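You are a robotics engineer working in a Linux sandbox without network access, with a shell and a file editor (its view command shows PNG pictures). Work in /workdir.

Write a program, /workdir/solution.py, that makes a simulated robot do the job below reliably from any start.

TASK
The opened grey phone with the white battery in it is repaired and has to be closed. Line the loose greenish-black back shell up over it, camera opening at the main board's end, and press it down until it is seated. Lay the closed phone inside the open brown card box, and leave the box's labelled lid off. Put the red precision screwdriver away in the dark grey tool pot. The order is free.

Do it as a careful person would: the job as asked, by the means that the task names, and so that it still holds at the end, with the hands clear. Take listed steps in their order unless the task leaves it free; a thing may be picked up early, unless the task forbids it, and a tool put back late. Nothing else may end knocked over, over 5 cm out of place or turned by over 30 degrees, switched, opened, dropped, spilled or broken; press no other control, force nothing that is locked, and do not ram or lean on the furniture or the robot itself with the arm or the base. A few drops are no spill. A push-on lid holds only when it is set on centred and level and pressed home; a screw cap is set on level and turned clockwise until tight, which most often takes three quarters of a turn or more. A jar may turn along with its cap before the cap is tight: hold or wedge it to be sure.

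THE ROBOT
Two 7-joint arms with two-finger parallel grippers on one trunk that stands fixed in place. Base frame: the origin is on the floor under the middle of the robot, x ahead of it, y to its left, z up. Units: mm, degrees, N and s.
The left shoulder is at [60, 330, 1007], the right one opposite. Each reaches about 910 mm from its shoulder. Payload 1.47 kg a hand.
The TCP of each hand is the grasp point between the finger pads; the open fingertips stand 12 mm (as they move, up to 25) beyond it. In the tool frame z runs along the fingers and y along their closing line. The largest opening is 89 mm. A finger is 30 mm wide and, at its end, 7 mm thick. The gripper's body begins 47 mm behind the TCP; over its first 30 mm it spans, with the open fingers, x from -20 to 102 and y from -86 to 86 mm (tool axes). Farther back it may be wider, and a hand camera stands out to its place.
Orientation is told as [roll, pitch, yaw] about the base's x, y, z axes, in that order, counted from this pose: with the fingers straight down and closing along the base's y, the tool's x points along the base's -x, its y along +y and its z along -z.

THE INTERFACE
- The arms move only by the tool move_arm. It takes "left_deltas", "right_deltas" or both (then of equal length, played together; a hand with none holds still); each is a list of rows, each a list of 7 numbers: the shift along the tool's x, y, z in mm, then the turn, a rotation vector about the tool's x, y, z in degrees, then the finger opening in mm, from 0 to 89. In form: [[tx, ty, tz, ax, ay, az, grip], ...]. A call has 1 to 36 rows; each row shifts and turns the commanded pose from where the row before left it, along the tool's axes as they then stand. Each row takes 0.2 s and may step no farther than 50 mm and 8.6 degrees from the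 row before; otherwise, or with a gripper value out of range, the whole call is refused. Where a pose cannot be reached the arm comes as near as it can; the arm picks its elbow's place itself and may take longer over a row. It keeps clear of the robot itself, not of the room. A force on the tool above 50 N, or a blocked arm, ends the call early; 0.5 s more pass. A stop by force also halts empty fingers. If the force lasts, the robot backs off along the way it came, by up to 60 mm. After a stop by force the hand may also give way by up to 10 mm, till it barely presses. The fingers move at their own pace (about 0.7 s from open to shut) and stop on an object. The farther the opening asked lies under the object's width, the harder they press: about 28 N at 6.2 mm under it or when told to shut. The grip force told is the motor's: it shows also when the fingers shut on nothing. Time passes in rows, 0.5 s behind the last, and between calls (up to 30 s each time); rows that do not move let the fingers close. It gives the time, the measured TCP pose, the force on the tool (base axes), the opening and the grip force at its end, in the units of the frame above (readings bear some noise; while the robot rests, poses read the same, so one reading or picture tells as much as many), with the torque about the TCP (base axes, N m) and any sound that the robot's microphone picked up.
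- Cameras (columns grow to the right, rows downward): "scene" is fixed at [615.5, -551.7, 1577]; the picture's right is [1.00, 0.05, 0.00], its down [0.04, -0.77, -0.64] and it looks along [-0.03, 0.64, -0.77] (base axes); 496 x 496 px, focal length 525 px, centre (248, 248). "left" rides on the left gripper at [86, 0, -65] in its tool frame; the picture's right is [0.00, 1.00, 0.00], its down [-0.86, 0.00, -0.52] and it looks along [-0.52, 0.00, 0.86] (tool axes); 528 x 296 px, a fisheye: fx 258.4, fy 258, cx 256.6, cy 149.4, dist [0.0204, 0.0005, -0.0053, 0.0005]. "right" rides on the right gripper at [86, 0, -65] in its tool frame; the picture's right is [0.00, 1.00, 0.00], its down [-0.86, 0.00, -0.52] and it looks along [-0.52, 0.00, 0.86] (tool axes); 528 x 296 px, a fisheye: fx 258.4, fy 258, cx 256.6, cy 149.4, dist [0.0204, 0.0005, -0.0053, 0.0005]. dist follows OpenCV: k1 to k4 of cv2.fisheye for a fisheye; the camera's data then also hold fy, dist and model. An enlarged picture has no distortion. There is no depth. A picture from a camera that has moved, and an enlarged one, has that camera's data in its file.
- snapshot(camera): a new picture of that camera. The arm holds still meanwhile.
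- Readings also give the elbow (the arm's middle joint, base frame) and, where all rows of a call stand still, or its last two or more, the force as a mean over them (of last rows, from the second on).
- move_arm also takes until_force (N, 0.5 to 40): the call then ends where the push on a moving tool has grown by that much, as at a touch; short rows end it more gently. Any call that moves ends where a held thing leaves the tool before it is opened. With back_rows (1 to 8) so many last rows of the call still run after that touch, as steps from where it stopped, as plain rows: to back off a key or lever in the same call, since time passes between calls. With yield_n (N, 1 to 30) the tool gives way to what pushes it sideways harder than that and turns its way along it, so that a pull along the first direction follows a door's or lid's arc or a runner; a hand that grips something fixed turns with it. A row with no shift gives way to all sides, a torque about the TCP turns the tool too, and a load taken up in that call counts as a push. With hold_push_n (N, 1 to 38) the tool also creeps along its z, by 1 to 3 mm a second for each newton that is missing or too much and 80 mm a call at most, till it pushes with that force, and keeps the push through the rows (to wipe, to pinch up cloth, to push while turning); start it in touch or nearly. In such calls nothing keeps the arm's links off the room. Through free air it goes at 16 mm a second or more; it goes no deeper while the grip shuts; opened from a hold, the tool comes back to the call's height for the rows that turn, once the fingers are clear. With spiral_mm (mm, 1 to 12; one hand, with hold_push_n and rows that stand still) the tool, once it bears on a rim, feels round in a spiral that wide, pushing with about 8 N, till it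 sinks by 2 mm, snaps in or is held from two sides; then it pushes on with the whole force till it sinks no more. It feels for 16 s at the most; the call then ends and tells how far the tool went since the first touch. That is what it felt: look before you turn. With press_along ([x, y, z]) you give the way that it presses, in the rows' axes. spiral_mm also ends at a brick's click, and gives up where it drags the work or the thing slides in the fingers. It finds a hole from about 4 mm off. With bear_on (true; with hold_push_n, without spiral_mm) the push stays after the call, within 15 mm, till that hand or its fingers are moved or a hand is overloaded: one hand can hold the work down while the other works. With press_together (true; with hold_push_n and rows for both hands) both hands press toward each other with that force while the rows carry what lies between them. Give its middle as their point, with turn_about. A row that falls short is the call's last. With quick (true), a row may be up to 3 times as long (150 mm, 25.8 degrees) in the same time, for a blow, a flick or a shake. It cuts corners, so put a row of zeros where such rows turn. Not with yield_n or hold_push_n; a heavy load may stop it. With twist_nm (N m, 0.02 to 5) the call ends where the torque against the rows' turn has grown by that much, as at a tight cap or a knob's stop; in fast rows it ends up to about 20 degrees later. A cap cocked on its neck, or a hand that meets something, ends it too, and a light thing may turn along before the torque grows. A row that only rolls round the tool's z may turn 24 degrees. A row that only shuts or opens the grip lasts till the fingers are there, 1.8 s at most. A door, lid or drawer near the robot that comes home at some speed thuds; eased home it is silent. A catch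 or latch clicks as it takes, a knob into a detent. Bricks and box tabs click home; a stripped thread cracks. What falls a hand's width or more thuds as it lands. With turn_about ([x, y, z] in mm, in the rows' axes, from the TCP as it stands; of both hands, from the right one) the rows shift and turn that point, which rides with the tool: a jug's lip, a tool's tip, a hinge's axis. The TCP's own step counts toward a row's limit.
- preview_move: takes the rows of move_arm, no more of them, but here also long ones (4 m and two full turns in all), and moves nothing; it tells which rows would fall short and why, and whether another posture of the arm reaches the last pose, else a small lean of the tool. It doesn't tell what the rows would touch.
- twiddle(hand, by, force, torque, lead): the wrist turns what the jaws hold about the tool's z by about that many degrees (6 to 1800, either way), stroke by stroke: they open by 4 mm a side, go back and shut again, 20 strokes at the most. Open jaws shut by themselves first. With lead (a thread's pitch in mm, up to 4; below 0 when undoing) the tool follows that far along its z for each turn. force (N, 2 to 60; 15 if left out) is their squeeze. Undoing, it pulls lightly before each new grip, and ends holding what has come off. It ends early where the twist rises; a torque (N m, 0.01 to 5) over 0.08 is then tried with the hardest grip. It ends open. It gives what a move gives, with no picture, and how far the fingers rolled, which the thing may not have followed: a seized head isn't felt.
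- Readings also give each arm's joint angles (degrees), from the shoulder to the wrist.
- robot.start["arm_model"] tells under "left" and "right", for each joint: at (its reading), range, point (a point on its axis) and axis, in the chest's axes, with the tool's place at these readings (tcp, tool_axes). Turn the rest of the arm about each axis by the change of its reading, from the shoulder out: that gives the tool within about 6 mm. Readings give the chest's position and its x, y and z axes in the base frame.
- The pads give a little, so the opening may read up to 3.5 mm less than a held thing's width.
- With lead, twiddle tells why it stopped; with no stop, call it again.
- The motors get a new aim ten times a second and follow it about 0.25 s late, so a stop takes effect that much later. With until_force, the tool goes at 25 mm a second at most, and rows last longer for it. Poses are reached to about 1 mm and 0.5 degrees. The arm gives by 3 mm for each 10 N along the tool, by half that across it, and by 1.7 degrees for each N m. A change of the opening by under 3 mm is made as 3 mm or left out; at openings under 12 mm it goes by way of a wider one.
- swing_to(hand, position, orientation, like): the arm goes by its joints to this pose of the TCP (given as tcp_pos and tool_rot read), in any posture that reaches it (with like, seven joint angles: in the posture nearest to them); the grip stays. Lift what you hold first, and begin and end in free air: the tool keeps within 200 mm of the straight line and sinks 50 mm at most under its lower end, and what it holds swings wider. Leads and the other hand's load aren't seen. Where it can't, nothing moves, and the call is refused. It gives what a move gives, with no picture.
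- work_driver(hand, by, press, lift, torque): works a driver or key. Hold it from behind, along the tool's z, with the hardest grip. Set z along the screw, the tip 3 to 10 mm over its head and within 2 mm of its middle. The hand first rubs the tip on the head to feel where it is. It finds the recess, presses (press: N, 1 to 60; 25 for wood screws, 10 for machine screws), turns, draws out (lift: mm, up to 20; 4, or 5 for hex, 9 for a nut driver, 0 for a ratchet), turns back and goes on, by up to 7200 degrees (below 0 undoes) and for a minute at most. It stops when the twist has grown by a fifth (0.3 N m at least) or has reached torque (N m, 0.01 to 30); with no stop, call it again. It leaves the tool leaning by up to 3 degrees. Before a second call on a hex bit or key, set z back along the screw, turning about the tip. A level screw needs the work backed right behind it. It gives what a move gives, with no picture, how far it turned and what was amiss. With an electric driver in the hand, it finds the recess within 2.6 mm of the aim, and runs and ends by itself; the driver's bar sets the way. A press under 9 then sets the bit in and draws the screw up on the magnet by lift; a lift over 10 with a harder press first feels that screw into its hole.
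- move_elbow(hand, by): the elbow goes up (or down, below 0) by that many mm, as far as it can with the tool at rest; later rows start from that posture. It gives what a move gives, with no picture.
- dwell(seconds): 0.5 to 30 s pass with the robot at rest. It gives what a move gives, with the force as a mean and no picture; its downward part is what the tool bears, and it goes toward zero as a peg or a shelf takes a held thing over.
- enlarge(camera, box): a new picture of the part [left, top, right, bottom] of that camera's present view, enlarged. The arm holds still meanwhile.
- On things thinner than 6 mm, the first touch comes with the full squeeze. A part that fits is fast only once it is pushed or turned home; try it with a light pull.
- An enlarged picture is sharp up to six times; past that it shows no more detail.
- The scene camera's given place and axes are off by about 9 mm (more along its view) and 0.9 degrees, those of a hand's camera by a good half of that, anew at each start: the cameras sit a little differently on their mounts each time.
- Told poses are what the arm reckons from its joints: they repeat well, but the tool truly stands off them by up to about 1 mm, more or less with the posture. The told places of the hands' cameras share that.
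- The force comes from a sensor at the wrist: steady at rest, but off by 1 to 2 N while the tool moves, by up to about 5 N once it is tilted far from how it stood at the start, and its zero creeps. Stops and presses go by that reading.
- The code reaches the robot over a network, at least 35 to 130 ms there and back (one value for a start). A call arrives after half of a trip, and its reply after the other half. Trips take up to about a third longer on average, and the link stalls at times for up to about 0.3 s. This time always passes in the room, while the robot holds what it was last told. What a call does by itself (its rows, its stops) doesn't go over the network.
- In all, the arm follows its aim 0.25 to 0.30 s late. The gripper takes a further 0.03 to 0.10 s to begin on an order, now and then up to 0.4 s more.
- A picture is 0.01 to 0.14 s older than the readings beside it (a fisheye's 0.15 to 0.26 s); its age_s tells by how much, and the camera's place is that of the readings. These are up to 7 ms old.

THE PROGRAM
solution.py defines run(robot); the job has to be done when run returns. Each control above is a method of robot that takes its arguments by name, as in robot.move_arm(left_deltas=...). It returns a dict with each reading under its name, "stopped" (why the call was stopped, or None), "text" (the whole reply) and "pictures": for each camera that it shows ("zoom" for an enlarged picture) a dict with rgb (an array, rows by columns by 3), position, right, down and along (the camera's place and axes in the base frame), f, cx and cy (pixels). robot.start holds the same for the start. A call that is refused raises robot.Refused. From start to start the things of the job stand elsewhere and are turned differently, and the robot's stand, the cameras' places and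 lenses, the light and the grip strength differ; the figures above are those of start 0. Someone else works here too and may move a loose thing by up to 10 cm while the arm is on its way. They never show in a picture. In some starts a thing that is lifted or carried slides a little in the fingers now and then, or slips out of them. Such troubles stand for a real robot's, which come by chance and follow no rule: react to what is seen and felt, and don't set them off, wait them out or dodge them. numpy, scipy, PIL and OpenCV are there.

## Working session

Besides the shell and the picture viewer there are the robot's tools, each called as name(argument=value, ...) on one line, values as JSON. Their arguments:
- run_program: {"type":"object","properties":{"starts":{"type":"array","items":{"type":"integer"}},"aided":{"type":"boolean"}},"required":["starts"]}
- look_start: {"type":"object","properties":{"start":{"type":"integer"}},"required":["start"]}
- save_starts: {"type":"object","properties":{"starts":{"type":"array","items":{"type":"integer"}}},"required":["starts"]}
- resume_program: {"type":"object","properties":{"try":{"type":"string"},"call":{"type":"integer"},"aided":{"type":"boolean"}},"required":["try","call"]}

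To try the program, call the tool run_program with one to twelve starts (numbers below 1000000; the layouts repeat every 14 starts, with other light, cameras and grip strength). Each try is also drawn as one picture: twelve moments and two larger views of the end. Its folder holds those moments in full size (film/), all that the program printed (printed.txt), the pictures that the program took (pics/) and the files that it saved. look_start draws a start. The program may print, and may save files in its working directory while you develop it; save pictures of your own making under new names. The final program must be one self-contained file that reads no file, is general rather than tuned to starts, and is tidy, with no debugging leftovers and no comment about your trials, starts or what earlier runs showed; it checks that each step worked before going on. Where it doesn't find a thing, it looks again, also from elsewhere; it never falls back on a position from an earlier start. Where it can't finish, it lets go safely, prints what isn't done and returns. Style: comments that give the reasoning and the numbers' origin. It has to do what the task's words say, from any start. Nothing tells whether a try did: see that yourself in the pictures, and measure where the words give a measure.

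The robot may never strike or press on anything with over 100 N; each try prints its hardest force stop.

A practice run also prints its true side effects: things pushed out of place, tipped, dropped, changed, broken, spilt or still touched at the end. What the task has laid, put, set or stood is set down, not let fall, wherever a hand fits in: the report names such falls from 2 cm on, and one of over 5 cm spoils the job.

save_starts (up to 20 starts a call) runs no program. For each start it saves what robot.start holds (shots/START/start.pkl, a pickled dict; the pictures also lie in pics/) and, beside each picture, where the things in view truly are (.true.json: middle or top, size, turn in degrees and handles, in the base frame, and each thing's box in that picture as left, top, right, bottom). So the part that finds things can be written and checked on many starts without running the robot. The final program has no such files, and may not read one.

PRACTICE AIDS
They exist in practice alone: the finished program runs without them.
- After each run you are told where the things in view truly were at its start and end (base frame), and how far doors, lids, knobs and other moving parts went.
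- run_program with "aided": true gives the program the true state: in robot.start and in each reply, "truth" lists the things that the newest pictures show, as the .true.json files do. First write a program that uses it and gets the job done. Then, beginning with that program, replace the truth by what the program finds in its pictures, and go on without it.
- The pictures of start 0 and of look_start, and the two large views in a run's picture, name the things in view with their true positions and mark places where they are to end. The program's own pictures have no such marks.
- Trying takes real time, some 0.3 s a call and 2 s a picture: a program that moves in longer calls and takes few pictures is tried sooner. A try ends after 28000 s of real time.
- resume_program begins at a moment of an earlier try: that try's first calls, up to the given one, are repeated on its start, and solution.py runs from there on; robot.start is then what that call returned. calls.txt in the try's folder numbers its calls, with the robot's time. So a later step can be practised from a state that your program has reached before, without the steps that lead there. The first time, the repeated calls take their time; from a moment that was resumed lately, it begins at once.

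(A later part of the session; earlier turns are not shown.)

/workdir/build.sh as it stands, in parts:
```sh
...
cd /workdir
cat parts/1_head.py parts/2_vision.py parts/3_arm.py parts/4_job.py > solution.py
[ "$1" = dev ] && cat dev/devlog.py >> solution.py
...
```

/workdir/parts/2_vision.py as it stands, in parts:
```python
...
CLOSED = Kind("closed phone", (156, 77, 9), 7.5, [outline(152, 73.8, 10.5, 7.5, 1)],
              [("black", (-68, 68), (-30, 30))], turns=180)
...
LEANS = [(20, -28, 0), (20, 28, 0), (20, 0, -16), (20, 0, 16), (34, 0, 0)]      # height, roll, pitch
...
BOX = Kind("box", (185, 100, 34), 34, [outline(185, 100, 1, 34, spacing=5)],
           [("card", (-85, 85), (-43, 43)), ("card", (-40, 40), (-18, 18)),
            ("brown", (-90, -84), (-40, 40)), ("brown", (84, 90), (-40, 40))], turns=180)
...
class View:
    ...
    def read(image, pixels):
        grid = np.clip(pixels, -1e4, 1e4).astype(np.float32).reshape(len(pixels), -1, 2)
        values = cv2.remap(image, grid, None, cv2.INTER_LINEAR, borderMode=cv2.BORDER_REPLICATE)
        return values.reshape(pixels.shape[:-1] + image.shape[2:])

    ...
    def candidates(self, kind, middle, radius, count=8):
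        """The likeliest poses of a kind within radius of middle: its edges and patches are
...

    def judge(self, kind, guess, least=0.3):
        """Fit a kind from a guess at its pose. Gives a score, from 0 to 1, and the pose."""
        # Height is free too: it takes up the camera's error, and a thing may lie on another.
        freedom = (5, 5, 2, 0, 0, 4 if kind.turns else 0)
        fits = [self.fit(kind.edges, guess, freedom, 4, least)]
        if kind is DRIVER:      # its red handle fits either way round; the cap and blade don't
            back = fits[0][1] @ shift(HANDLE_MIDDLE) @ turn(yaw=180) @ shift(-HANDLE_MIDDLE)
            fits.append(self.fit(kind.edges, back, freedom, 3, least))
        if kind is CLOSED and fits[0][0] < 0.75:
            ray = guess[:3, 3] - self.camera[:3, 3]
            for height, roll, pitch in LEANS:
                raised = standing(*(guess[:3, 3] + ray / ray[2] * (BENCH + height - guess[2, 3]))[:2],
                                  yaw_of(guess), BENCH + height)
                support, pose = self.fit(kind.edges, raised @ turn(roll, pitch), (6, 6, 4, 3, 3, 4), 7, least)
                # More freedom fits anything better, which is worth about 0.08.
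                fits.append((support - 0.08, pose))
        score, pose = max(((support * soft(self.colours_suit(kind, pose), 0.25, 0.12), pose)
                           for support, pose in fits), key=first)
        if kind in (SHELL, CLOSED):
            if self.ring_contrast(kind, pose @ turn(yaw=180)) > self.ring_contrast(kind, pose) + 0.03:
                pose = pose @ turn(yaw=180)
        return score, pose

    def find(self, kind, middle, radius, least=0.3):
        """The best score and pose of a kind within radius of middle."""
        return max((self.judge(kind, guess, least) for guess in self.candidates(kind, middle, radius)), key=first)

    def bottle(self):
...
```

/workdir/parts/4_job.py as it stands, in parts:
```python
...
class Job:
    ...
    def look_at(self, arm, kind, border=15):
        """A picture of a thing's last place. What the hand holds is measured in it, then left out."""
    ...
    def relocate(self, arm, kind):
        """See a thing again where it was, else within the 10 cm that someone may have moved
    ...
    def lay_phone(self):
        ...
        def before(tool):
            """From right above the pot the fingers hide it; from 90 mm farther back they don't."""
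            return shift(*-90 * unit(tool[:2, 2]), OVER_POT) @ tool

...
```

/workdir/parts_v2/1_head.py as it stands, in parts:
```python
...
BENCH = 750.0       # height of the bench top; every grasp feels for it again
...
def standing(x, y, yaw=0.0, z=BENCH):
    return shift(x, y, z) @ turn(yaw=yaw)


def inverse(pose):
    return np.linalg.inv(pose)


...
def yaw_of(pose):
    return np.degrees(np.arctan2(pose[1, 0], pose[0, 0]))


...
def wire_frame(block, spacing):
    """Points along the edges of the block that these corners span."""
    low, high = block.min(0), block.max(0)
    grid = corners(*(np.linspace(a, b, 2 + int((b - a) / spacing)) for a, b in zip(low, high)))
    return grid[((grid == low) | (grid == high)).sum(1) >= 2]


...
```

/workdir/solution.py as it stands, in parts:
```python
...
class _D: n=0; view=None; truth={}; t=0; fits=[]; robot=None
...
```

```bash
cd /workdir && cat parts/4_job.py
```

```text
# ---------------------------------------------------------------- the job

class Grip:
    """How a kind is taken: its width, the openings to come down with and to ask for, and
    grasps (tool poses in its frame) from places (x from middle, tilt, heading), the best first."""

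    def __init__(self, width, wide, tight, places, middle=0.0):
        self.width, self.wide, self.tight = width, wide, tight
        self.grasps = [corner_at(middle + x, tilt, heading, width) for x, tilt, heading in places]


def both_ways(places):
    return [place for x, tilt in places for place in ((x, tilt, 0), (-x, tilt, 180))]


GRIPS = {
    # The thin shell gets 4 mm of squeeze (20 N), near its middle, so that it hangs level.
    SHELL: Grip(76.5, 86, 72.5, both_ways([(-8, NADIR), (-25, NADIR), (-8, 15), (-8, 45)])),
    # The phone is held off its middle, so that its far end can dip to the floor of the box,
    # which the fingers can't reach. Its power key lies 24 to 37 mm towards the head, and the
    # fingers cover 13 mm ahead of their corner: from that end, they hold it farther out.
    CLOSED: Grip(77, 86, 66, [(-26, NADIR, 0), (-26, 42, 0), (53, NADIR, 180), (53, 42, 180)]),
    # The screwdriver, only to be moved on the bench, is held in the middle of its handle.
    DRIVER: Grip(7, 30, 0, both_ways([(-12, 5), (-12, 15), (-5, NADIR)]), HANDLE_MIDDLE)}
# For the pot it is held by its cap, the hand leaning towards the blade with the camera
# behind. Tip down, the hand then points 20 degrees or more below level, camera on top.
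CAP_GRASP = corner_at(-52.5, -20, 180, 8)
SKIM = 0.3          # the things are thin, so the fingertips shut just above the bench
LEAST = 2.0         # the least room with which a grasp is still tried
# The phone in the box: its far end on the floor (4 mm up) and 10 mm from the wall. At a dip
# of 12 degrees the bars behind the fingers, which don't fit in, stay just above the rim.
IN_BOX = shift(80, 0, 4) @ turn(pitch=12) @ shift(-78)
LOOKOUTS = ((560, 160), (640, 40), (500, 300))      # x and outward y, 350 mm over the bench
OVER_POT = 95.0     # lifted by this, the screwdriver's tip is 18 mm above the pot's rim
TRIES = 8


def lifted(pose, *heights):
    return np.array([shift(z=height) @ pose for height in heights])


def differ(one, other, distance, angle):
    """Whether two sightings of a thing lie farther apart than that."""
    return np.linalg.norm((one - other)[:2, 3]) > distance or abs(wrapped(yaw_of(one) - yaw_of(other))) > angle


class Job:
    def __init__(self, robot):
        self.troubles = (Failed, robot.Refused)
        self.room = Room()
        self.seen = self.room.seen
        self.arms = [Arm(robot, name, self.room) for name in ("right", "left")]
        self.working = list(self.arms)
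        self.loose = {PHONE, SHELL, DRIVER, BOX, POT}       # what there is to be seen on the bench
        self.missed = set()                                 # what didn't show at its last place
        self.lookouts = itertools.cycle(LOOKOUTS)
        # A shell that didn't snap was laid amiss; so later aims are 1 mm off, each another way.
        self.aims = itertools.cycle([shift(), shift(y=-1), shift(x=1), shift(y=1), shift(x=-1)])

    # ------------------------------------------------ finding things

    def use(self, arm):
        """Take the other arm out of the way: up, back and to its own side."""
        for other in self.working:
            if other is not arm:
                other.travel(tool_pose(420, 440 * other.side, BENCH + 360, 0, 15, 0))
        self.working = [arm] if arm else []

    def survey(self, *needed):
        """Look from above with each hand, from one place after another, till the needed things
        show. Things in full view score 0.7 or more, look-alikes under 0.6. One that stays
        hidden, as the phone does under its shell, keeps the place where it was last seen."""
        for _ in LOOKOUTS:
            sightings = {kind: [] for kind in self.loose if kind in self.missed or kind not in self.seen}
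            if sightings.keys().isdisjoint(needed) and all(arm.calibrated for arm in self.arms):
                return
            x, y = next(self.lookouts)
            for arm in reversed(self.arms):
                self.use(arm)
                arm.grip = OPEN
                arm.travel(tool_pose(x, y * arm.side, BENCH + 350, 0, NADIR, 0))
                if not arm.calibrated:
                    arm.calibrate()
                middle = arm.pose[:2, 3] + [120, 0]
                view = arm.look(place(standing(*middle), [(0, -380, 0), (0, 380, 0)]))
                view.hide(PEDESTAL)
                bottle = view.bottle()
                if bottle is not None:
                    self.room.bottle = bottle
                for kind, found in sightings.items():
                    found.append(view.find(kind, middle, 340, 0.9))
            for kind, found in sightings.items():
                score, pose = max(found, key=first)
                if score > 0.6:
                    self.seen[kind] = pose
                    self.missed.discard(kind)
        missing = [kind.name for kind in needed if kind not in self.seen]
        if missing:
            raise Failed(f"can't find the {' or the '.join(missing)}")

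    def look_at(self, arm, kind, border=15):
        """A picture of a thing's last place. What the hand holds is measured in it, then left out."""
        outline = (kind.hull + border * np.sign(kind.hull)) * [1, 1, 0] + [0, 0, kind.level]
        points = place(self.seen[kind], outline)
        if arm.load in (SHELL, CLOSED):
            view = arm.look(np.vstack([points, arm.load_corners()]))
            self.measure_hold(arm, view)
        else:
            view = arm.look(points)
        if arm.load:
            view.hide(arm.load_corners())
        elif kind is BOX and CLOSED in self.seen:
            view.hide(place(self.seen[CLOSED], CLOSED.hull))
        return view

    def measure_hold(self, arm, view):
        """A flat thing may slide along the fingers, and tips easily about their closing line."""
        fits, pinch = [], shift(-15, 0, fingertip(arm.opening))
        for slide, tip in itertools.product((0, -12, 12), (0, -8, 8, -16, 16, -25, 25)):
            guess = arm.pose @ pinch @ turn(pitch=tip) @ inverse(pinch) @ arm.hold @ shift(slide)
            fits.append(view.fit(arm.load.edges, guess, (6, 2, 4, 2, 8, 2), 4))
            if fits[-1][0] > 0.75:
                break
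        support, pose = max(fits, key=first)
        if support < 0.45:
            raise Failed(f"can't make out the {arm.load.name} in the fingers")
        arm.hold = inverse(arm.pose) @ pose

    def measure_swing(self, arm):
        """The screwdriver may swing about its cap; where its red ends tells by how much."""
        view = arm.look(arm.load_corners())
        holds = np.array([arm.hold @ shift(-50, 0, 5) @ turn(pitch=angle) @ shift(50, 0, -5)
                          for angle in range(-14, 21, 2)])
        handle, blade = (view.colour_at("red", place(arm.pose @ holds, corners(np.linspace(*xs, 9), [-1, 0, 1], [4])))
                         for xs in ((-12, 12), (22, 46)))
        scores = handle.mean(1) - blade.mean(1)
        if scores.max() < 0.45:
            raise Failed("the screwdriver isn't straight in the fingers")
        arm.hold = holds[scores.argmax()]

    def relocate(self, arm, kind):
        """See a thing again where it was, else within the 10 cm that someone may have moved
        it. Tells whether it is still about where it was."""
        before = self.seen[kind]
        score, pose = self.look_at(arm, kind).judge(kind, before)
        if score < 0.75:
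            wider = self.look_at(arm, kind, 110).find(kind, before[:2, 3], 130)
            score, pose = max((score + 0.03, pose), wider, key=first)
        if score < 0.58:
            self.missed.add(kind)
            raise Failed(f"the {kind.name} is no longer where it was seen")
        self.seen[kind] = pose
        return not differ(pose, before, 10, 5)

    def confirm(self, arm, kind):
        """Measure a thing once more from close by, where the hand hides much of it. Tells
        whether it has stayed in its place."""
        before = self.seen[kind]
        support, pose = self.look_at(arm, kind, 8).fit(kind.edges, before, (3, 2, 2, 0, 0, 1), 3, 0.15)
        # Seen along its length, only the screwdriver's sides can be relied on: half the score.
        if support < (0.35 if kind is DRIVER else 0.55) or differ(pose, before, 6, 3):
            return False
        self.seen[kind] = pose
        return True

    # ------------------------------------------------ taking things up and setting them down

    def margin_at(self, arm, kind, poses, grasp):
        """The room for a grasp, and for hovering over it, at each of the thing's poses."""
        tools = np.reshape(poses, (-1, 4, 4)) @ grasp
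        return np.minimum(arm.margins(tools, GRIPS[kind].wide, [kind]),
                          arm.margins(shift(z=HOVER) @ tools, OPEN, [kind]))

    def take(self, kind, grasps, ease):
        """Pick a thing up with an arm and a grasp that also suit its goal; ease(arm, grasp)
        tells the room there. If none suits both, it is first moved to where one does."""
        options = [(ease(arm, grasp), arm, grasp) for arm in self.arms for grasp in grasps]
        most = max(options, key=first)[0]
        # The blocks that stand for the hand are some 6 mm too large at their corners.
        if most < -6:
            raise Failed(f"no hand can bring the {kind.name} to its place")
        options = [(arm, grasp) for room, arm, grasp in options if room >= min(most - 1, 5)]
        for _ in range(TRIES):
            # Of grasps with 8 mm of room or more, the one listed first is taken.
            margin, arm, grasp = max(((min(8, *self.margin_at(arm, kind, self.seen[kind], grasp)), arm, grasp)
                                      for arm, grasp in options), key=first)
            if margin < LEAST:
                self.relay(kind, options)
            elif self.pick(arm, kind, grasp):
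                return arm
        raise Failed(f"the {kind.name} doesn't lie still within reach")

    def free_spots(self, kind, turns=range(0, 360, 20)):
        """Free places for a thing near its last one, and the way to each (its corners' mean)."""
        here = self.seen[kind]
        steps = np.arange(-150, 151, 30)
        spots = np.array([standing(*here[:2, 3] + (dx, dy), yaw_of(here) + yaw)
                          for dx, dy, yaw in corners(steps, steps, turns)])
        # Only what lies behind the middle of some thing is known to be bench.
        front = min(pose[0, 3] for pose in self.seen.values())
        outlines = place(spots, wire_frame(kind.hull * [1, 1, 0], 15))
        spots = spots[(self.room.clearance(outlines, [kind]) > 25) & (outlines[..., 0].min(1) >= front)]
        return spots, abs(place(spots, kind.hull) - place(here, kind.hull)).sum(2).mean(1)

    def relay(self, kind, takers):
        """Move a thing to the nearest free spot at which one of the takers can grasp it."""
        here = self.seen[kind]
        spots, ways = self.free_spots(kind)
        taking = np.max([self.margin_at(arm, kind, spots, grasp) for arm, grasp in takers], axis=0)
        # 1 mm of room is worth as much as a way that is 50 mm shorter.
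        spots, taking, cost = (values[taking > LEAST] for values in (spots, taking, ways / 50))
        plans = []
        for arm, grasp in itertools.product(self.arms, GRIPS[kind].grasps):
            room = self.margin_at(arm, kind, here, grasp)[0]
            if room > LEAST and len(spots):
                rooms = np.minimum(np.minimum(taking, room + 5), self.margin_at(arm, kind, spots, grasp))
                best = np.argmax(np.where(rooms > LEAST, rooms - cost, -np.inf))
                if rooms[best] > LEAST:
                    plans.append((rooms[best] - cost[best], arm, grasp, spots[best]))
        if not plans:
            raise Failed(f"no hand can move the {kind.name} to where it can be taken")
        _, arm, grasp, spot = max(plans, key=first)
        if self.pick(arm, kind, grasp):
            self.set_down(arm, spot)

    def pick(self, arm, kind, grasp):
        """Grasp and lift a thing. False if it has been moved, so that the plan is stale."""
        grip = GRIPS[kind]
        self.use(arm)
        arm.grip = OPEN
        arm.travel(shift(z=HOVER) @ self.seen[kind] @ grasp)
        if not self.relocate(arm, kind):
            return False
        arm.set_grip(grip.wide)
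        pose, empty = self.seen[kind], arm.force
        arm.touch_down(shift(z=max(BENCH - pose[2, 3], -8)) @ pose @ grasp, 10)
        level = place(arm.pose, np.vstack(finger_blocks(arm.opening)))[:, 2].min()
        # A finger that stops 4 mm above the thing's foot has landed on something.
        if level > max(BENCH, pose[2, 3]) + 4:
            arm.withdraw()
            return False
        # The fingers grow longer as they shut. A thing that lies on another is gripped at its own height.
        arm.go(shift(z=max(level + SKIM - pose[2, 3], -2.5)) @ pose @ grasp)
        if not self.confirm(arm, kind):
            arm.withdraw()
            return False
        arm.set_grip(grip.tight)
        if abs(arm.opening - grip.width) > 4 or arm.opening < grip.tight + 2:
            shut = arm.opening
            arm.set_grip(grip.wide)
            raise Failed(f"the fingers shut to {shut} mm, not on the {kind.name}")
        # The fingers have centred and squared it; along them it lies as seen.
        along = (grasp @ inverse(arm.pose) @ self.seen[kind])[0, 3]
        arm.load, arm.hold = kind, inverse(grasp) @ shift(along, 0, -SKIM)
        arm.go(shift(z=25) @ arm.pose, 8)
        if kind is not DRIVER:
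            self.measure_hold(arm, arm.look(arm.load_corners()))
            if slope_of(arm.pose @ arm.hold) > 6:
                raise Failed(f"the {kind.name} sags in the fingers")
            self.weigh(arm, empty)
        return True

    def weigh(self, arm, empty):
        """Only a seated shell brings the phone along: together they weigh 1.8 N, the shell 0.3 N."""
        arm.set_grip(arm.grip)
        kind = arm.load
        closed = empty[2] - arm.force[2] > 1.0
        if closed != (kind is CLOSED):
            self.set_down(arm, self.seen[kind])
            self.note_closed(closed)
            raise Failed(f"the shell {'is seated already' if closed else 'came off the phone'}")

    def note_closed(self, closed):
        before, after = ((SHELL, PHONE), (CLOSED,)) if closed else ((CLOSED,), (SHELL, PHONE))
        pose = self.seen[before[0]]
        for kind in before:
            self.seen.pop(kind, None)
        self.seen.update(dict.fromkeys(after, standing(*pose[:2, 3], yaw_of(pose))))
        self.loose = self.loose.difference(before).union(after)

    def set_down(self, arm, pose):
        arm.travel(shift(z=25) @ pose @ inverse(arm.hold))
        arm.touch_down(pose @ inverse(arm.hold))
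        self.let_go(arm, pose)

    def let_go(self, arm, pose):
        """Open the fingers on a thing that stands at this pose, and lift them clear of it."""
        self.seen[arm.load] = pose
        arm.release(GRIPS[arm.load].wide)
        arm.go(shift(z=HOVER) @ arm.pose, 15)

    def line_up(self, arm, kind, goal, high, short):
        """Bring the held thing over another and measure both in the same pictures, so that
        the camera's errors cancel: from behind or beside it and that high up, where
        most of the other shows, then from 16 mm up and that far short. goal() gives the
        held thing's aim."""
        def station(back, aside, up):
            tool = goal() @ inverse(arm.hold)
            return shift(*aside * unit(tool[:2, 1]) - back * unit(tool[:2, 0]), up) @ tool

        for _ in range(TRIES):
            # Of the stations with room, the nearest lies on the way. The one behind is worth
            # 60 mm more: from the side, a thing's flank shows and makes it seem too wide.
            stations = np.array([station(100, 0, high), station(0, 120, high), station(0, -120, high)])
            rooms = np.minimum(arm.margins(stations, arm.grip, [arm.load], loaded=True), 3)
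            ways = np.linalg.norm(stations[:, :3, 3] - arm.pose[:3, 3], axis=1)
            arm.travel(stations[np.argmax(100 * rooms - ways + [60, 0, 0])])
            if self.relocate(arm, kind):
                arm.travel(station(short, 0, high))
                touched = arm.play(arm.path([station(short, 0, 16)], 4), until_force=3)["stopped"]
                if not touched and self.confirm(arm, kind):
                    return
                arm.withdraw()
        raise Failed(f"can't line the {arm.load.name} up with the {kind.name}")

    def hover(self, point, height, tilts, opening):
        """Bring a hand's fingertips that high over a point, at the first tilt that leaves room
        (the more upright the hand, the less its wrist gives). Gives the arm and its pose at the point."""
        options = [(arm, shift(*point) @ corner_at(0, tilt, arm.radial(shift(*point)), opening))
                   for tilt in tilts for arm in self.working + self.arms]
        touchable = [SHELL, PHONE, CLOSED, BOX]
        _, arm, goal = max(((min(8, *arm.margins(lifted(goal, 0, height), opening, touchable)), arm, goal)
                            for arm, goal in options), key=first)
        self.use(arm)
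        arm.set_grip(opening)
        arm.travel(shift(z=height) @ goal)
        return arm, goal

    def clear_away(self):
        """Put what is held on a free spot, failing that right below, and take the hands away."""
        def put_back(arm):
            if arm.load:
                spots, ways = self.free_spots(arm.load)
                rooms = self.margin_at(arm, arm.load, spots, inverse(arm.hold))
                if np.any(rooms > LEAST):
                    self.set_down(arm, spots[np.argmin(np.where(rooms > LEAST, ways, np.inf))])

        def put_below(arm):
            if arm.load:
                arm.touch_down(shift(z=BENCH - arm.load_corners()[:, 2].min()) @ arm.pose)
                self.let_go(arm, arm.pose @ arm.hold)

        for arm in self.working:
            for move in (Arm.withdraw, put_back, put_below):
                with contextlib.suppress(*self.troubles):
                    move(arm)
        with contextlib.suppress(*self.troubles):
            self.use(None)

    # ------------------------------------------------ the shell

    def close_phone(self):
        self.survey(PHONE, SHELL)
        arm = self.take(SHELL, GRIPS[SHELL].grasps,
                        lambda arm, grasp: arm.margins(lifted(self.seen[PHONE] @ grasp, 4, HOVER), OPEN, [PHONE]).min())
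        self.line_up(arm, PHONE, lambda: self.seen[PHONE], 26, 35)
        # The shell's rim guides it home from 1.5 mm off; it then lies 3.5 mm up.
        arm.touch_down(self.seen[PHONE] @ next(self.aims) @ inverse(arm.hold), 3)
        self.let_go(arm, shift(z=3.5) @ self.seen[PHONE])
        if not self.relocate(arm, SHELL):
            raise Failed("the shell didn't stay on the phone")
        self.press()
        self.note_closed(True)

    def press(self):
        """Press the middle of the shell with shut fingers till its clips snap."""
        arm, goal = self.hover((*self.seen[SHELL][:2, 3], BENCH + 10.5), 25, range(8, 57, 4), 0)
        empty, pushed, snapped = arm.force, np.zeros(3), False
        if abs(arm.touch_down(goal)) > 5:
            raise Failed("the shell isn't felt at its height")
        # A stretched arm also gives sideways, which would drag the phone; so the aim goes down
        # by 2 mm at a time, and aside by 0.5 mm for each N that is felt that way.
        try:
            while not snapped:
                force = arm.force - empty
                if force[2] > 44 or pushed[2] < -60:
                    raise Failed("the shell doesn't snap")
                step = np.clip(0.5 * force * [1, 1, 0], -2, 2) - [0, 0, 2]
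                pushed += step
                snapped = "snap" in str(arm.play([shift(*step) @ arm.pose]).get("heard"))
        finally:
            arm.play([shift(*-pushed * share) @ arm.pose for share in (0.25, 0.5, 0.75, 1)])
        arm.go(shift(z=HOVER) @ goal, 15)

    # ------------------------------------------------ the box

    def box_phone(self):
        self.survey(CLOSED, BOX)
        for _ in range(TRIES):
            # A finger with its bar needs 20 mm between the phone and the box.
            if self.room.beside(BOX, place(self.seen[CLOSED], wire_frame(CLOSED.hull, 15))).min() > 20:
                self.lay_phone()
            # The camera is 40 mm ahead of the fingertips, and from 110 mm up it sees all of both.
            x, y = (self.seen[CLOSED] + self.seen[BOX])[:2, 3] / 2
            arm, _ = self.hover((x - 40, y, BENCH + 110), 0, (NADIR, 40, 50), OPEN)
            self.relocate(arm, CLOSED)
            self.relocate(arm, BOX)
            if self.lies_in_box():
                del self.seen[CLOSED]
                self.loose -= {CLOSED, BOX}
                return
            self.slide_phone()
        raise Failed("the phone doesn't come to lie in the box")

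    def lay_phone(self):
        def ways(arm, grasp):
            """The room at the box, and the phone's pose in it, for both ways round."""
            forward = turn(yaw=0 if grasp[0, 0] > 0 else 180)
            goals = [self.seen[BOX] @ turn(yaw=yaw) @ IN_BOX @ forward for yaw in (0, 180)]
            return [(arm.margins(lifted(goal @ grasp, 0, 42), 79, [BOX, CLOSED]).min(), goal) for goal in goals]

        def goal():
            return max(ways(arm, inverse(arm.hold)), key=first)[1]

        arm = self.take(CLOSED, GRIPS[CLOSED].grasps, lambda arm, grasp: max(ways(arm, grasp), key=first)[0])
        self.line_up(arm, BOX, goal, 42, 0)
        aim = goal()
        if arm.touch_down(aim @ inverse(arm.hold)) > 7 or not self.confirm(arm, BOX):
            raise Failed("the phone doesn't go down into the box")
        # The box is 95 mm wide inside and each finger 7 mm thick: they may open to 79 mm.
        arm.release(78.5)
        self.seen[CLOSED] = standing(*aim[:2, 3], yaw_of(aim), BENCH + 4)
        arm.go(shift(z=60) @ arm.pose, 10)

    def slide_phone(self):
        """A phone that has fallen on the box or against it can't be grasped. With a fingertip on
        its back it is slid into the box if it is lined up over that, else to a free spot."""
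        phone, box = self.seen[CLOSED], self.seen[BOX]
        if self.room.beside(BOX, phone[None, :3, 3]) < 0 and abs(phone[:2, 0] @ box[:2, 1]) < 0.35:
            spot = box
        else:
            spots, ways = self.free_spots(CLOSED, [0])
            if not len(spots):
                raise Failed("there is no free spot for the phone")
            spot = spots[ways.argmin()]
        way = (spot - phone)[:3, 3] * [1, 1, 0]
        arm, goal = self.hover(place(phone, [(0, 0, CLOSED.size[2])])[0], HOVER, range(8, 57, 4), 0)
        if not -14 < arm.touch_down(goal, 15) < 20:
            raise Failed("the phone isn't felt where it was seen")
        # 5 N drag it along without harm, and the push follows it down when it leaves the rim.
        arm.play(arm.path([shift(*way) @ arm.pose], 4), hold_push_n=5, press_along=(-arm.pose[2, :3]).tolist())
        self.seen[CLOSED] = standing(*spot[:2, 3], yaw_of(phone), BENCH + 2)
        arm.withdraw()

    def lies_in_box(self):
        """The phone's outline is within the box's, and it isn't up on the rim."""
        hull = place(inverse(self.seen[BOX]) @ self.seen[CLOSED], CLOSED.hull)
        return (abs(hull).max(0) < BOX.size * [0.5, 0.5, 0.75] + 3).all()

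    # ------------------------------------------------ the pot

    def insertion(self, arm, grasp):
        """The room and the tool's pose for the best way to stand the screwdriver in the pot, tip
        on the floor (3 mm up). Leaning it moves the hand off the bottle or brings it in reach."""
        pot = self.seen[POT]
        # Headings of the hand, leans, ways of leaning, and whether the shaft passes the rim
        # (34 mm above its middle) as far out as it may: 22 mm, 6 mm clear of the wall.
        ways = corners(np.arange(-64, 65, 4), (4, 11, 18, 26), np.arange(-120, 121, 20), (0, 1))
        tools = np.array([standing(*pot[:2, 3], heading + way)
                          @ shift(out * (22 - 34 * np.tan(np.radians(lean))), 0, 3 + 43 * np.cos(np.radians(lean)))
                          @ turn(pitch=lean) @ turn(0, 90, 180 - way) @ shift(-8, 0, -4) @ grasp
                          for heading, lean, way, out in ways])
        # The fingers may meet the rim when the tip still has 12 mm to go.
        rooms = np.min([arm.margins(shift(z=height) @ tools, 16, [DRIVER]) for height in (12, OVER_POT)], axis=0)
        # With room enough, the hand points along the arm and the cap leans away from it.
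        best = np.argmax(rooms - abs(ways - [arm.radial(pot), 18, 0, 0]) @ [0.02, 0.05, 0.01, 2])
        return rooms[best], tools[best]

    def stow_driver(self):
        def before(tool):
            """From right above the pot the fingers hide it; from 90 mm farther back they don't."""
            return shift(*-90 * unit(tool[:2, 2]), OVER_POT) @ tool

        self.survey(DRIVER, POT)
        arm = self.take(DRIVER, [CAP_GRASP], lambda arm, grasp: self.insertion(arm, grasp)[0])
        for _ in range(TRIES):
            arm.travel(before(self.insertion(arm, inverse(arm.hold))[1]))
            self.measure_swing(arm)
            if self.relocate(arm, POT):
                break
        else:
            raise Failed("the pot doesn't stand still")
        _, tool = self.insertion(arm, inverse(arm.hold))
        arm.travel(shift(z=OVER_POT) @ tool)
        if arm.touch_down(tool, 10) > 18:
            raise Failed("the screwdriver doesn't go down into the pot")
        arm.release(16)
        del self.seen[DRIVER]
        arm.withdraw()
        # Its cap hides the handle if it points at the camera, but not from two places.
        lookouts = before(tool) @ np.array([shift(y=aside) for aside in (-80, 80)])
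        for lookout in (before(tool), lookouts[arm.margins(lookouts, arm.grip).argmax()]):
            arm.travel(lookout)
            if self.red_in_pot(arm):
                self.loose.remove(DRIVER)
                return
        raise Failed("the screwdriver doesn't show in the pot")

    def red_in_pot(self, arm):
        """Whether 30 square mm of red, a tenth of the handle, show in the pot's mouth."""
        view = self.look_at(arm, POT)
        mouth = corners(range(-31, 32), range(-31, 32), [POT.level])
        mouth = place(self.seen[POT], mouth[np.hypot(*mouth.T[:2]) < 32])
        return (view.colour_at("red", mouth) > 0.5).sum() > 30


def run(robot):
    job = Job(robot)
    # Each step is due as long as its thing lies loose.
    steps = {SHELL: ("close the phone", job.close_phone),
             CLOSED: ("lay the closed phone in the box", job.box_phone),
             DRIVER: ("put the screwdriver in the pot", job.stow_driver)}
    failures = dict.fromkeys(steps, 0)
    while due := [kind for kind in steps if kind in job.loose and failures[kind] < TRIES]:
        name, step = steps[due[0]]
        try:
            step()
            print(f"Done: {name}.")
        except job.troubles as trouble:
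            print(f"Trouble ({name}): {trouble}.")
            failures[due[0]] += 1
            job.clear_away()
    job.clear_away()
    for kind, (name, _) in steps.items():
        if kind in job.loose or kind is CLOSED and SHELL in job.loose:
            print(f"Not done: {name}.")
```

```bash
cd /workdir && cat dev/devlog.py && echo ------- && cat dev/e9.py && ls dev runs
```

```text
# ======================= development logging (not part of the final program)
import pickle as _pk, time as _tm, traceback as _tb
class _D: n=0; view=None; truth={}; t=0; fits=[]; robot=None
def _f(p): return '(%.1f %.1f %.1f y%.1f t%.0f)'%(*p[:3,3],yaw_of(p),slope_of(p))
_TN={PHONE:'opened grey phone',SHELL:'black back shell',CLOSED:'black back shell',BOX:'brown card job box',DRIVER:'red precision screwdriver',POT:'grey tool pot'}
def _tr(kind):
    t=_D.truth.get(_TN[kind])
    return '' if t is None else ' T%s y%s t%s z%s'%([round(v) for v in t['centre']],t['yaw'],t['tilt'],t['foot_top_z'])
def _log(*a): print('%.0f'%_D.t,*a)
def _flush():
    v=_D.view
    if v is None: return
    im=(255*(v.rgb[...,::-1]/255.)**.7).astype(np.uint8).copy(); im[v.clear<1]=im[v.clear<1]*.75
    for E,p in v.drawn:
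        for u in v.project(place(p,E[:,:3])): cv2.circle(im,tuple(np.round(np.clip(u,-1e3,2e3)*8).astype(int)),6,(0,255,255),-1,cv2.LINE_AA,3)
    cv2.putText(im,str(v.n),(5,22),0,.7,(0,0,255),2)
    cv2.imwrite('v%02d.jpg'%v.n,im); _D.view=None
def _wrap(cls,name):
    def deco(fn):
        orig=getattr(cls,name); setattr(cls,name,lambda self,*a,**k: fn(orig,self,*a,**k))
    return deco
@_wrap(Arm,'picture')
def _(orig,self,box):
    _flush(); v=orig(self,box); pic=_D.reply['pictures']['zoom']; v.rgb=pic['rgb']; _D.n+=1; v.n=_D.n; v.drawn=[]; _D.view=v
    _pk.dump(dict(pic=pic,camera=v.camera,tool=self.pose,opening=self.opening,hold=self.hold,load=self.load and self.load.name,truth=_D.truth,seen={k.name:p for k,p in self.room.seen.items()}),open('v%02d.pkl'%v.n,'wb'))
    return v
_depth=[0]
def _kind(edges): return next((k for k in _TN if k.edges is edges),None)
@_wrap(View,'fit')
def _(orig,self,edges,*a,**k):
    r=orig(self,edges,*a,**k); kind=_kind(edges)
    if not _depth[0] and kind: _log(' v%d fit'%self.n,kind.name,'%.2f'%r[0],_f(r[1]),_tr(kind)); self.drawn.append((edges,r[1]))
    return r
def _quiet(orig,*a,**k):
    _depth[0]+=1
    try: return orig(*a,**k)
    finally: _depth[0]-=1
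for _n in ('judge','find'):
    def _mk(nm):
        @_wrap(View,nm)
        def _(orig,self,kind,*a,**k):
            r=_quiet(orig,self,kind,*a,**k)
            if not _depth[0]:
                x=' ring %.2f/%.2f'%(self.ring_contrast(kind,r[1]),self.ring_contrast(kind,r[1]@turn(yaw=180))) if kind in (SHELL,CLOSED) else ''
                _log(' v%d'%self.n,nm,kind.name,'%.2f c%.2f'%(r[0],self.colours_suit(kind,r[1]))+x,_f(r[1]),_tr(kind)); self.drawn.append((kind.edges,r[1]))
            return r
    _mk(_n)
@_wrap(Job,'measure_hold')
def _(orig,self,arm,view):
    h=arm.hold; best=[0]; f=view.fit
    def fit(*a,**k):
        r=f(*a,**k); best[0]=max(best[0],r[0]); return r
    view.fit=fit
    try: _quiet(orig,self,arm,view)
    finally:
        del view.fit; d=inverse(h)@arm.hold
        _log(' v%d hold'%view.n,'%.2f'%best[0],'d',d[:3,3].round(1),Rotation.from_matrix(d[:3,:3]).as_euler('xyz',degrees=True).round(1),_f(arm.pose@arm.hold),_tr(arm.load)); view.drawn.append((arm.load.edges,arm.pose@arm.hold))
@_wrap(Arm,'calibrate')
def _(orig,self):
    m=self.mount; orig(self); _log('calib',self.name,self.calibrated,(self.mount-m)[:3,3].round(1))
@_wrap(Arm,'play')
def _(orig,self,poses,*a,**k):
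    try: return orig(self,poses,*a,**k)
    finally:
        r=_D.reply
        if (r['stopped'] and 'as much as was asked' not in r['stopped']) or r.get('heard') or (abs(self.force).max()>5 and self.grip>0 or self.force[2]>27):
            _log('  #%d'%_D.calls,self.name[0],'at',self.figures(self.pose).round(1),'F',self.force,'w',self.opening,('touch' if 'as much as was asked' in r['stopped'] else 'STOP '+r['stopped'][:130]) if r['stopped'] else '',r.get('heard') or '')
@_wrap(Arm,'route')
def _(orig,self,goal):
    poses=orig(self,goal); m=self.margins(poses,self.grip,[self.load],loaded=bool(self.load))
    _log(' #%d travel'%_D.calls,self.name[0],self.figures(goal).round(),'n',len(poses),'m %.0f'%m.min(),'top %.0f'%max(p[2,3] for p in poses),'overbox %d'%(self.room.beside(BOX,place(np.array(poses)@self.hold,DRIVER.hull))<25).any(1).sum() if self.load is DRIVER and BOX in self.room.seen else '')
    return poses
@_wrap(Job,'pick')
def _(orig,self,arm,kind,grasp):
    _log('PICK',kind.name,arm.name); r=orig(self,arm,kind,grasp); _log('picked',r); return r
@_wrap(Arm,'touch_down')
def _(orig,self,goal,*a):
    r=orig(self,goal,*a); _log('  #%d touch'%_D.calls,'off',(self.figures(self.pose)-self.figures(goal)).round(1),'z %.1f'%self.pose[2,3],'stopped' if _D.reply['stopped'] else 'NO TOUCH'); return r
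@_wrap(Arm,'travel')
def _(orig,self,goal):
    try: return orig(self,goal)
    finally:
        if slope_of(goal@DOWN)>46 or abs(_D.reply.get(self.name+'_joint angles',[0]*7)[4])>70: _log('   joints',np.round(_D.reply.get(self.name+'_joint angles',0)))
@_wrap(Arm,'look')
def _(orig,self,points):
    v=orig(self,points); u=v.project(points); out=max((-u).max(),(u-528).max())
    if 3<out and v.focal>130: _log('   v%d uncovered by %.0f px f %.0f'%(v.n,out,v.focal))
    return v
@_wrap(Job,'weigh')
def _(orig,self,arm,empty):
    try: orig(self,arm,empty)
    finally: _log('  weight %.2f'%(empty[2]-arm.force[2]))
@_wrap(Job,'measure_swing')
def _(orig,self,arm):
    h=arm.hold; orig(self,arm); _log('  swing %.0f'%apart(h,arm.hold)[1])
@_wrap(Job,'red_in_pot')
def _(orig,self,arm):
    r=orig(self,arm); _log('  red',r); return r
@_wrap(Arm,'set_grip')
def _(orig,self,opening):
    orig(self,opening)
    if opening in (0,66,72.5) and not self.load: _log('  #%d grip'%_D.calls,self.opening,'tips z %.1f'%place(self.pose,np.vstack(finger_blocks(self.opening)))[:,2].min(),'Fz %.1f'%self.force[2])
class _Robot:
    def __init__(s,r): s.r=r; s.start=r.start; s.Refused=r.Refused; _D.calls=0
    def __getattr__(s,n):
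        def call(**k):
            r=getattr(s.r,n)(**k); _D.reply=r; _D.calls+=1; _D.t=r.get('time',_D.t)
            if n=='enlarge' and 'truth' in r: _D.truth={t['name']:t for t in r['truth'] if 'centre' in t}
            return r
        return call
_run=run
def run(robot):
    import contextlib, io
    np.set_printoptions(suppress=True,linewidth=200); buf=io.StringIO(); t=_tm.time()
    try:
        with contextlib.redirect_stdout(buf): _run(_Robot(robot))
    except Exception: buf.write(_tb.format_exc()); print('CRASH',_tb.format_exc()[-400:])
    _flush(); open('log.txt','w').write(buf.getvalue())
    print(' '.join(l[:90] for l in buf.getvalue().split('\n') if l.startswith(('Trouble','Not','Done'))),'| %d pics %.0f s real'%(_D.n,_tm.time()-t))
-------

# dev experiment: let the closed phone go over the rim at an offset, to see how it lands
DROPS={27:(0,25),28:(0,-45),29:(0,-65),31:(0,-85),32:(50,0),33:(120,0),35:(0,-35),38:(0,-55)}
class Done(BaseException): pass
def _lu(self,arm,kind,goal,high,short,orig=Job.line_up):
    if kind is not BOX: return orig(self,arm,kind,goal,high,short)
    import os,re
    back,aside=DROPS[min(DROPS,key=lambda n:np.hypot(*(np.array(BOXES[n])-self.seen[BOX][:2,3])))]
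    orig(self,arm,kind,goal,high,short)
    tool=goal()@inverse(arm.hold)
    arm.go(shift(z=42)@tool,10); arm.go(shift(*aside*unit(tool[:2,1])-back*unit(tool[:2,0]),42)@tool,20)
    arm.grip=89; _log('DROP',back,aside)
    arm.play([],5)
BOXES={27:(484,141),28:(511,153),29:(671,194),31:(609,73),32:(514,94),33:(565,93),35:(555,185),38:(635,72)}
Job.line_up=_lu
def _ca(self,orig=Job.clear_away):
    orig(self)
    if any('DROP' in l for l in __import__('sys').stdout.getvalue().split('\n')):
        try: self.survey(CLOSED,BOX)
        except Failed as e: _log(e)
        raise SystemError('end of experiment')
Job.clear_away=_ca
dev:
base.py
bot.py
devlog.py
e1.py
e2.py
e3.py
e4.py
e5.py
e6.py
e7.py
e8.py
e9.py
fing.py
fk.py
lib.py
meas.py
mont.py
shelf.py
tc.py
td.py
td2.py
td3.py
td4.py
td5.py
tf.py
tl.py
tp.py
tp2.py
ts.py
tv.py

runs:
002_start0
003_start12
004_start1
005_start1
006_start0
007_start0
008_start0
009_start0
009_start1
009_start2
009_start6
009_start8
009_start9
010_start0
011_start0
011_start8
012_start1
012_start10
012_start11
012_start12
012_start13
012_start2
012_start3
012_start4
012_start5
012_start6
012_start7
012_start9
013_start3
014_start3
015_start4
016_start4
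017_start14
017_start15
017_start16
017_start19
017_start20
017_start21
017_start22
017_start23
017_start24
017_start26
017_start3
017_start4
018_start27
018_start28
018_start29
018_start30
018_start31
018_start32
018_start33
018_start34
018_start35
018_start36
018_start37
018_start38
019_start27
019_start28
019_start29
019_start31
019_start32
019_start33
```

```bash
cd /workdir && cp -r parts parts_v3 && python3 - <<'E'
import re
p='parts/2_vision.py'; s=open(p).read()
s=s.replace('''    def judge(self, kind, guess, least=0.3):
        """Fit a kind from a guess at its pose. Gives a score, from 0 to 1, and the pose."""
''','''    def judge(self, kind, guess, least=0.3, leans=()):
        """Fit a kind from a guess at its pose, lying flat or else in one of the leans. Gives
        a score, from 0 to 1, and the pose."""
''')
s=s.replace('''        if kind is CLOSED and fits[0][0] < 0.75:
            ray = guess[:3, 3] - self.camera[:3, 3]
            for height, roll, pitch in LEANS:
''','''        if fits[0][0] < 0.75:
            ray = guess[:3, 3] - self.camera[:3, 3]
            for height, roll, pitch in leans:
''')
s=s.replace('''    def find(self, kind, middle, radius, least=0.3):
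        """The best score and pose of a kind within radius of middle."""
        return max((self.judge(kind, guess, least) for guess in self.candidates(kind, middle, radius)), key=first)
''','''    def find(self, kind, middle, radius, least=0.3, leans=()):
        """The best score and pose of a kind within radius of middle."""
        guesses = self.candidates(kind, middle, radius)
        return max((self.judge(kind, guess, least, leans) for guess in guesses), key=first)
''')
open(p,'w').write(s)
p='parts/1_head.py'; s=open(p).read()
s=s.replace('''def inverse(pose):''','''def laid_flat(pose, z=BENCH):
    return standing(*pose[:2, 3], yaw_of(pose), z)


def inverse(pose):''')
s=s.rstrip('\n')+'\n'
open(p,'w').write(s)
p='parts/4_job.py'; s=open(p).read()
s=s.replace('''                    found.append(view.find(kind, middle, 340, 0.9))''','''                    found.append(view.find(kind, middle, 340, 0.9, LEANS if kind is CLOSED else ()))''')
s=s.replace('''    def relocate(self, arm, kind):''','''    def relocate(self, arm, kind, leans=()):''')
s=s.replace('''        before = self.seen[kind]
        score, pose = self.look_at(arm, kind).judge(kind, before)
        if score < 0.75:
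            wider = self.look_at(arm, kind, 110).find(kind, before[:2, 3], 130)
''','''        before = self.seen[kind]
        score, pose = self.look_at(arm, kind).judge(kind, laid_flat(before) if leans else before, leans=leans)
        if score < 0.75:
            wider = self.look_at(arm, kind, 110).find(kind, before[:2, 3], 130, leans=leans)
''')
s=s.replace("self.seen.update(dict.fromkeys(after, standing(*pose[:2, 3], yaw_of(pose))))","self.seen.update(dict.fromkeys(after, laid_flat(pose)))")
s=s.replace('''wire_frame(CLOSED.hull, 15))).min() > 20:
                self.lay_phone()''','''wire_frame(CLOSED.hull, 15))).min() > 20:
                self.seen[CLOSED] = laid_flat(self.seen[CLOSED])
                self.lay_phone()''')
s=s.replace("            self.relocate(arm, CLOSED)\n            self.relocate(arm, BOX)","            self.relocate(arm, CLOSED, LEANS)\n            self.relocate(arm, BOX)")
s=s.replace("self.seen[CLOSED] = standing(*aim[:2, 3], yaw_of(aim), BENCH + 4)","self.seen[CLOSED] = laid_flat(aim, BENCH + 4)")
open(p,'w').write(s)
E
head -5 parts/2_vision.py | cat -A | head -5
./build.sh dev
python3 - <<'E'
s=open('/workdir/dev/e9.py').read()
i=s.index('def _ca')
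s=s[:i]
s=s.replace("    if kind is not BOX: return orig","    if kind is not BOX or _D.__dict__.get('dropped'): return orig").replace("    import os,re\n","    _D.dropped=True\n")
open('/workdir/dev/e10.py','w').write(s)
E
cat dev/e10.py >> solution.py; python3 -c "exec(open('solution.py').read())"; tail -20 solution.py
```

```text
$
$
# ---------------------------------------------------------------- what things look like$
$
def soft(value, limit, width):$
1336 solution.py
    try:
        with contextlib.redirect_stdout(buf): _run(_Robot(robot))
    except Exception: buf.write(_tb.format_exc()); print('CRASH',_tb.format_exc()[-400:])
    _flush(); open('log.txt','w').write(buf.getvalue())
    print(' '.join(l[:90] for l in buf.getvalue().split('\n') if l.startswith(('Trouble','Not','Done'))),'| %d pics %.0f s real'%(_D.n,_tm.time()-t))

# dev experiment: let the closed phone go over the rim at an offset, to see how it lands
DROPS={27:(0,25),28:(0,-45),29:(0,-65),31:(0,-85),32:(50,0),33:(120,0),35:(0,-35),38:(0,-55)}
class Done(BaseException): pass
def _lu(self,arm,kind,goal,high,short,orig=Job.line_up):
    if kind is not BOX or _D.__dict__.get('dropped'): return orig(self,arm,kind,goal,high,short)
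    _D.dropped=True
    back,aside=DROPS[min(DROPS,key=lambda n:np.hypot(*(np.array(BOXES[n])-self.seen[BOX][:2,3])))]
    orig(self,arm,kind,goal,high,short)
    tool=goal()@inverse(arm.hold)
    arm.go(shift(z=42)@tool,10); arm.go(shift(*aside*unit(tool[:2,1])-back*unit(tool[:2,0]),42)@tool,20)
    arm.grip=89; _log('DROP',back,aside)
    arm.play([],5)
BOXES={27:(484,141),28:(511,153),29:(671,194),31:(609,73),32:(514,94),33:(565,93),35:(555,185),38:(635,72)}
Job.line_up=_lu
```

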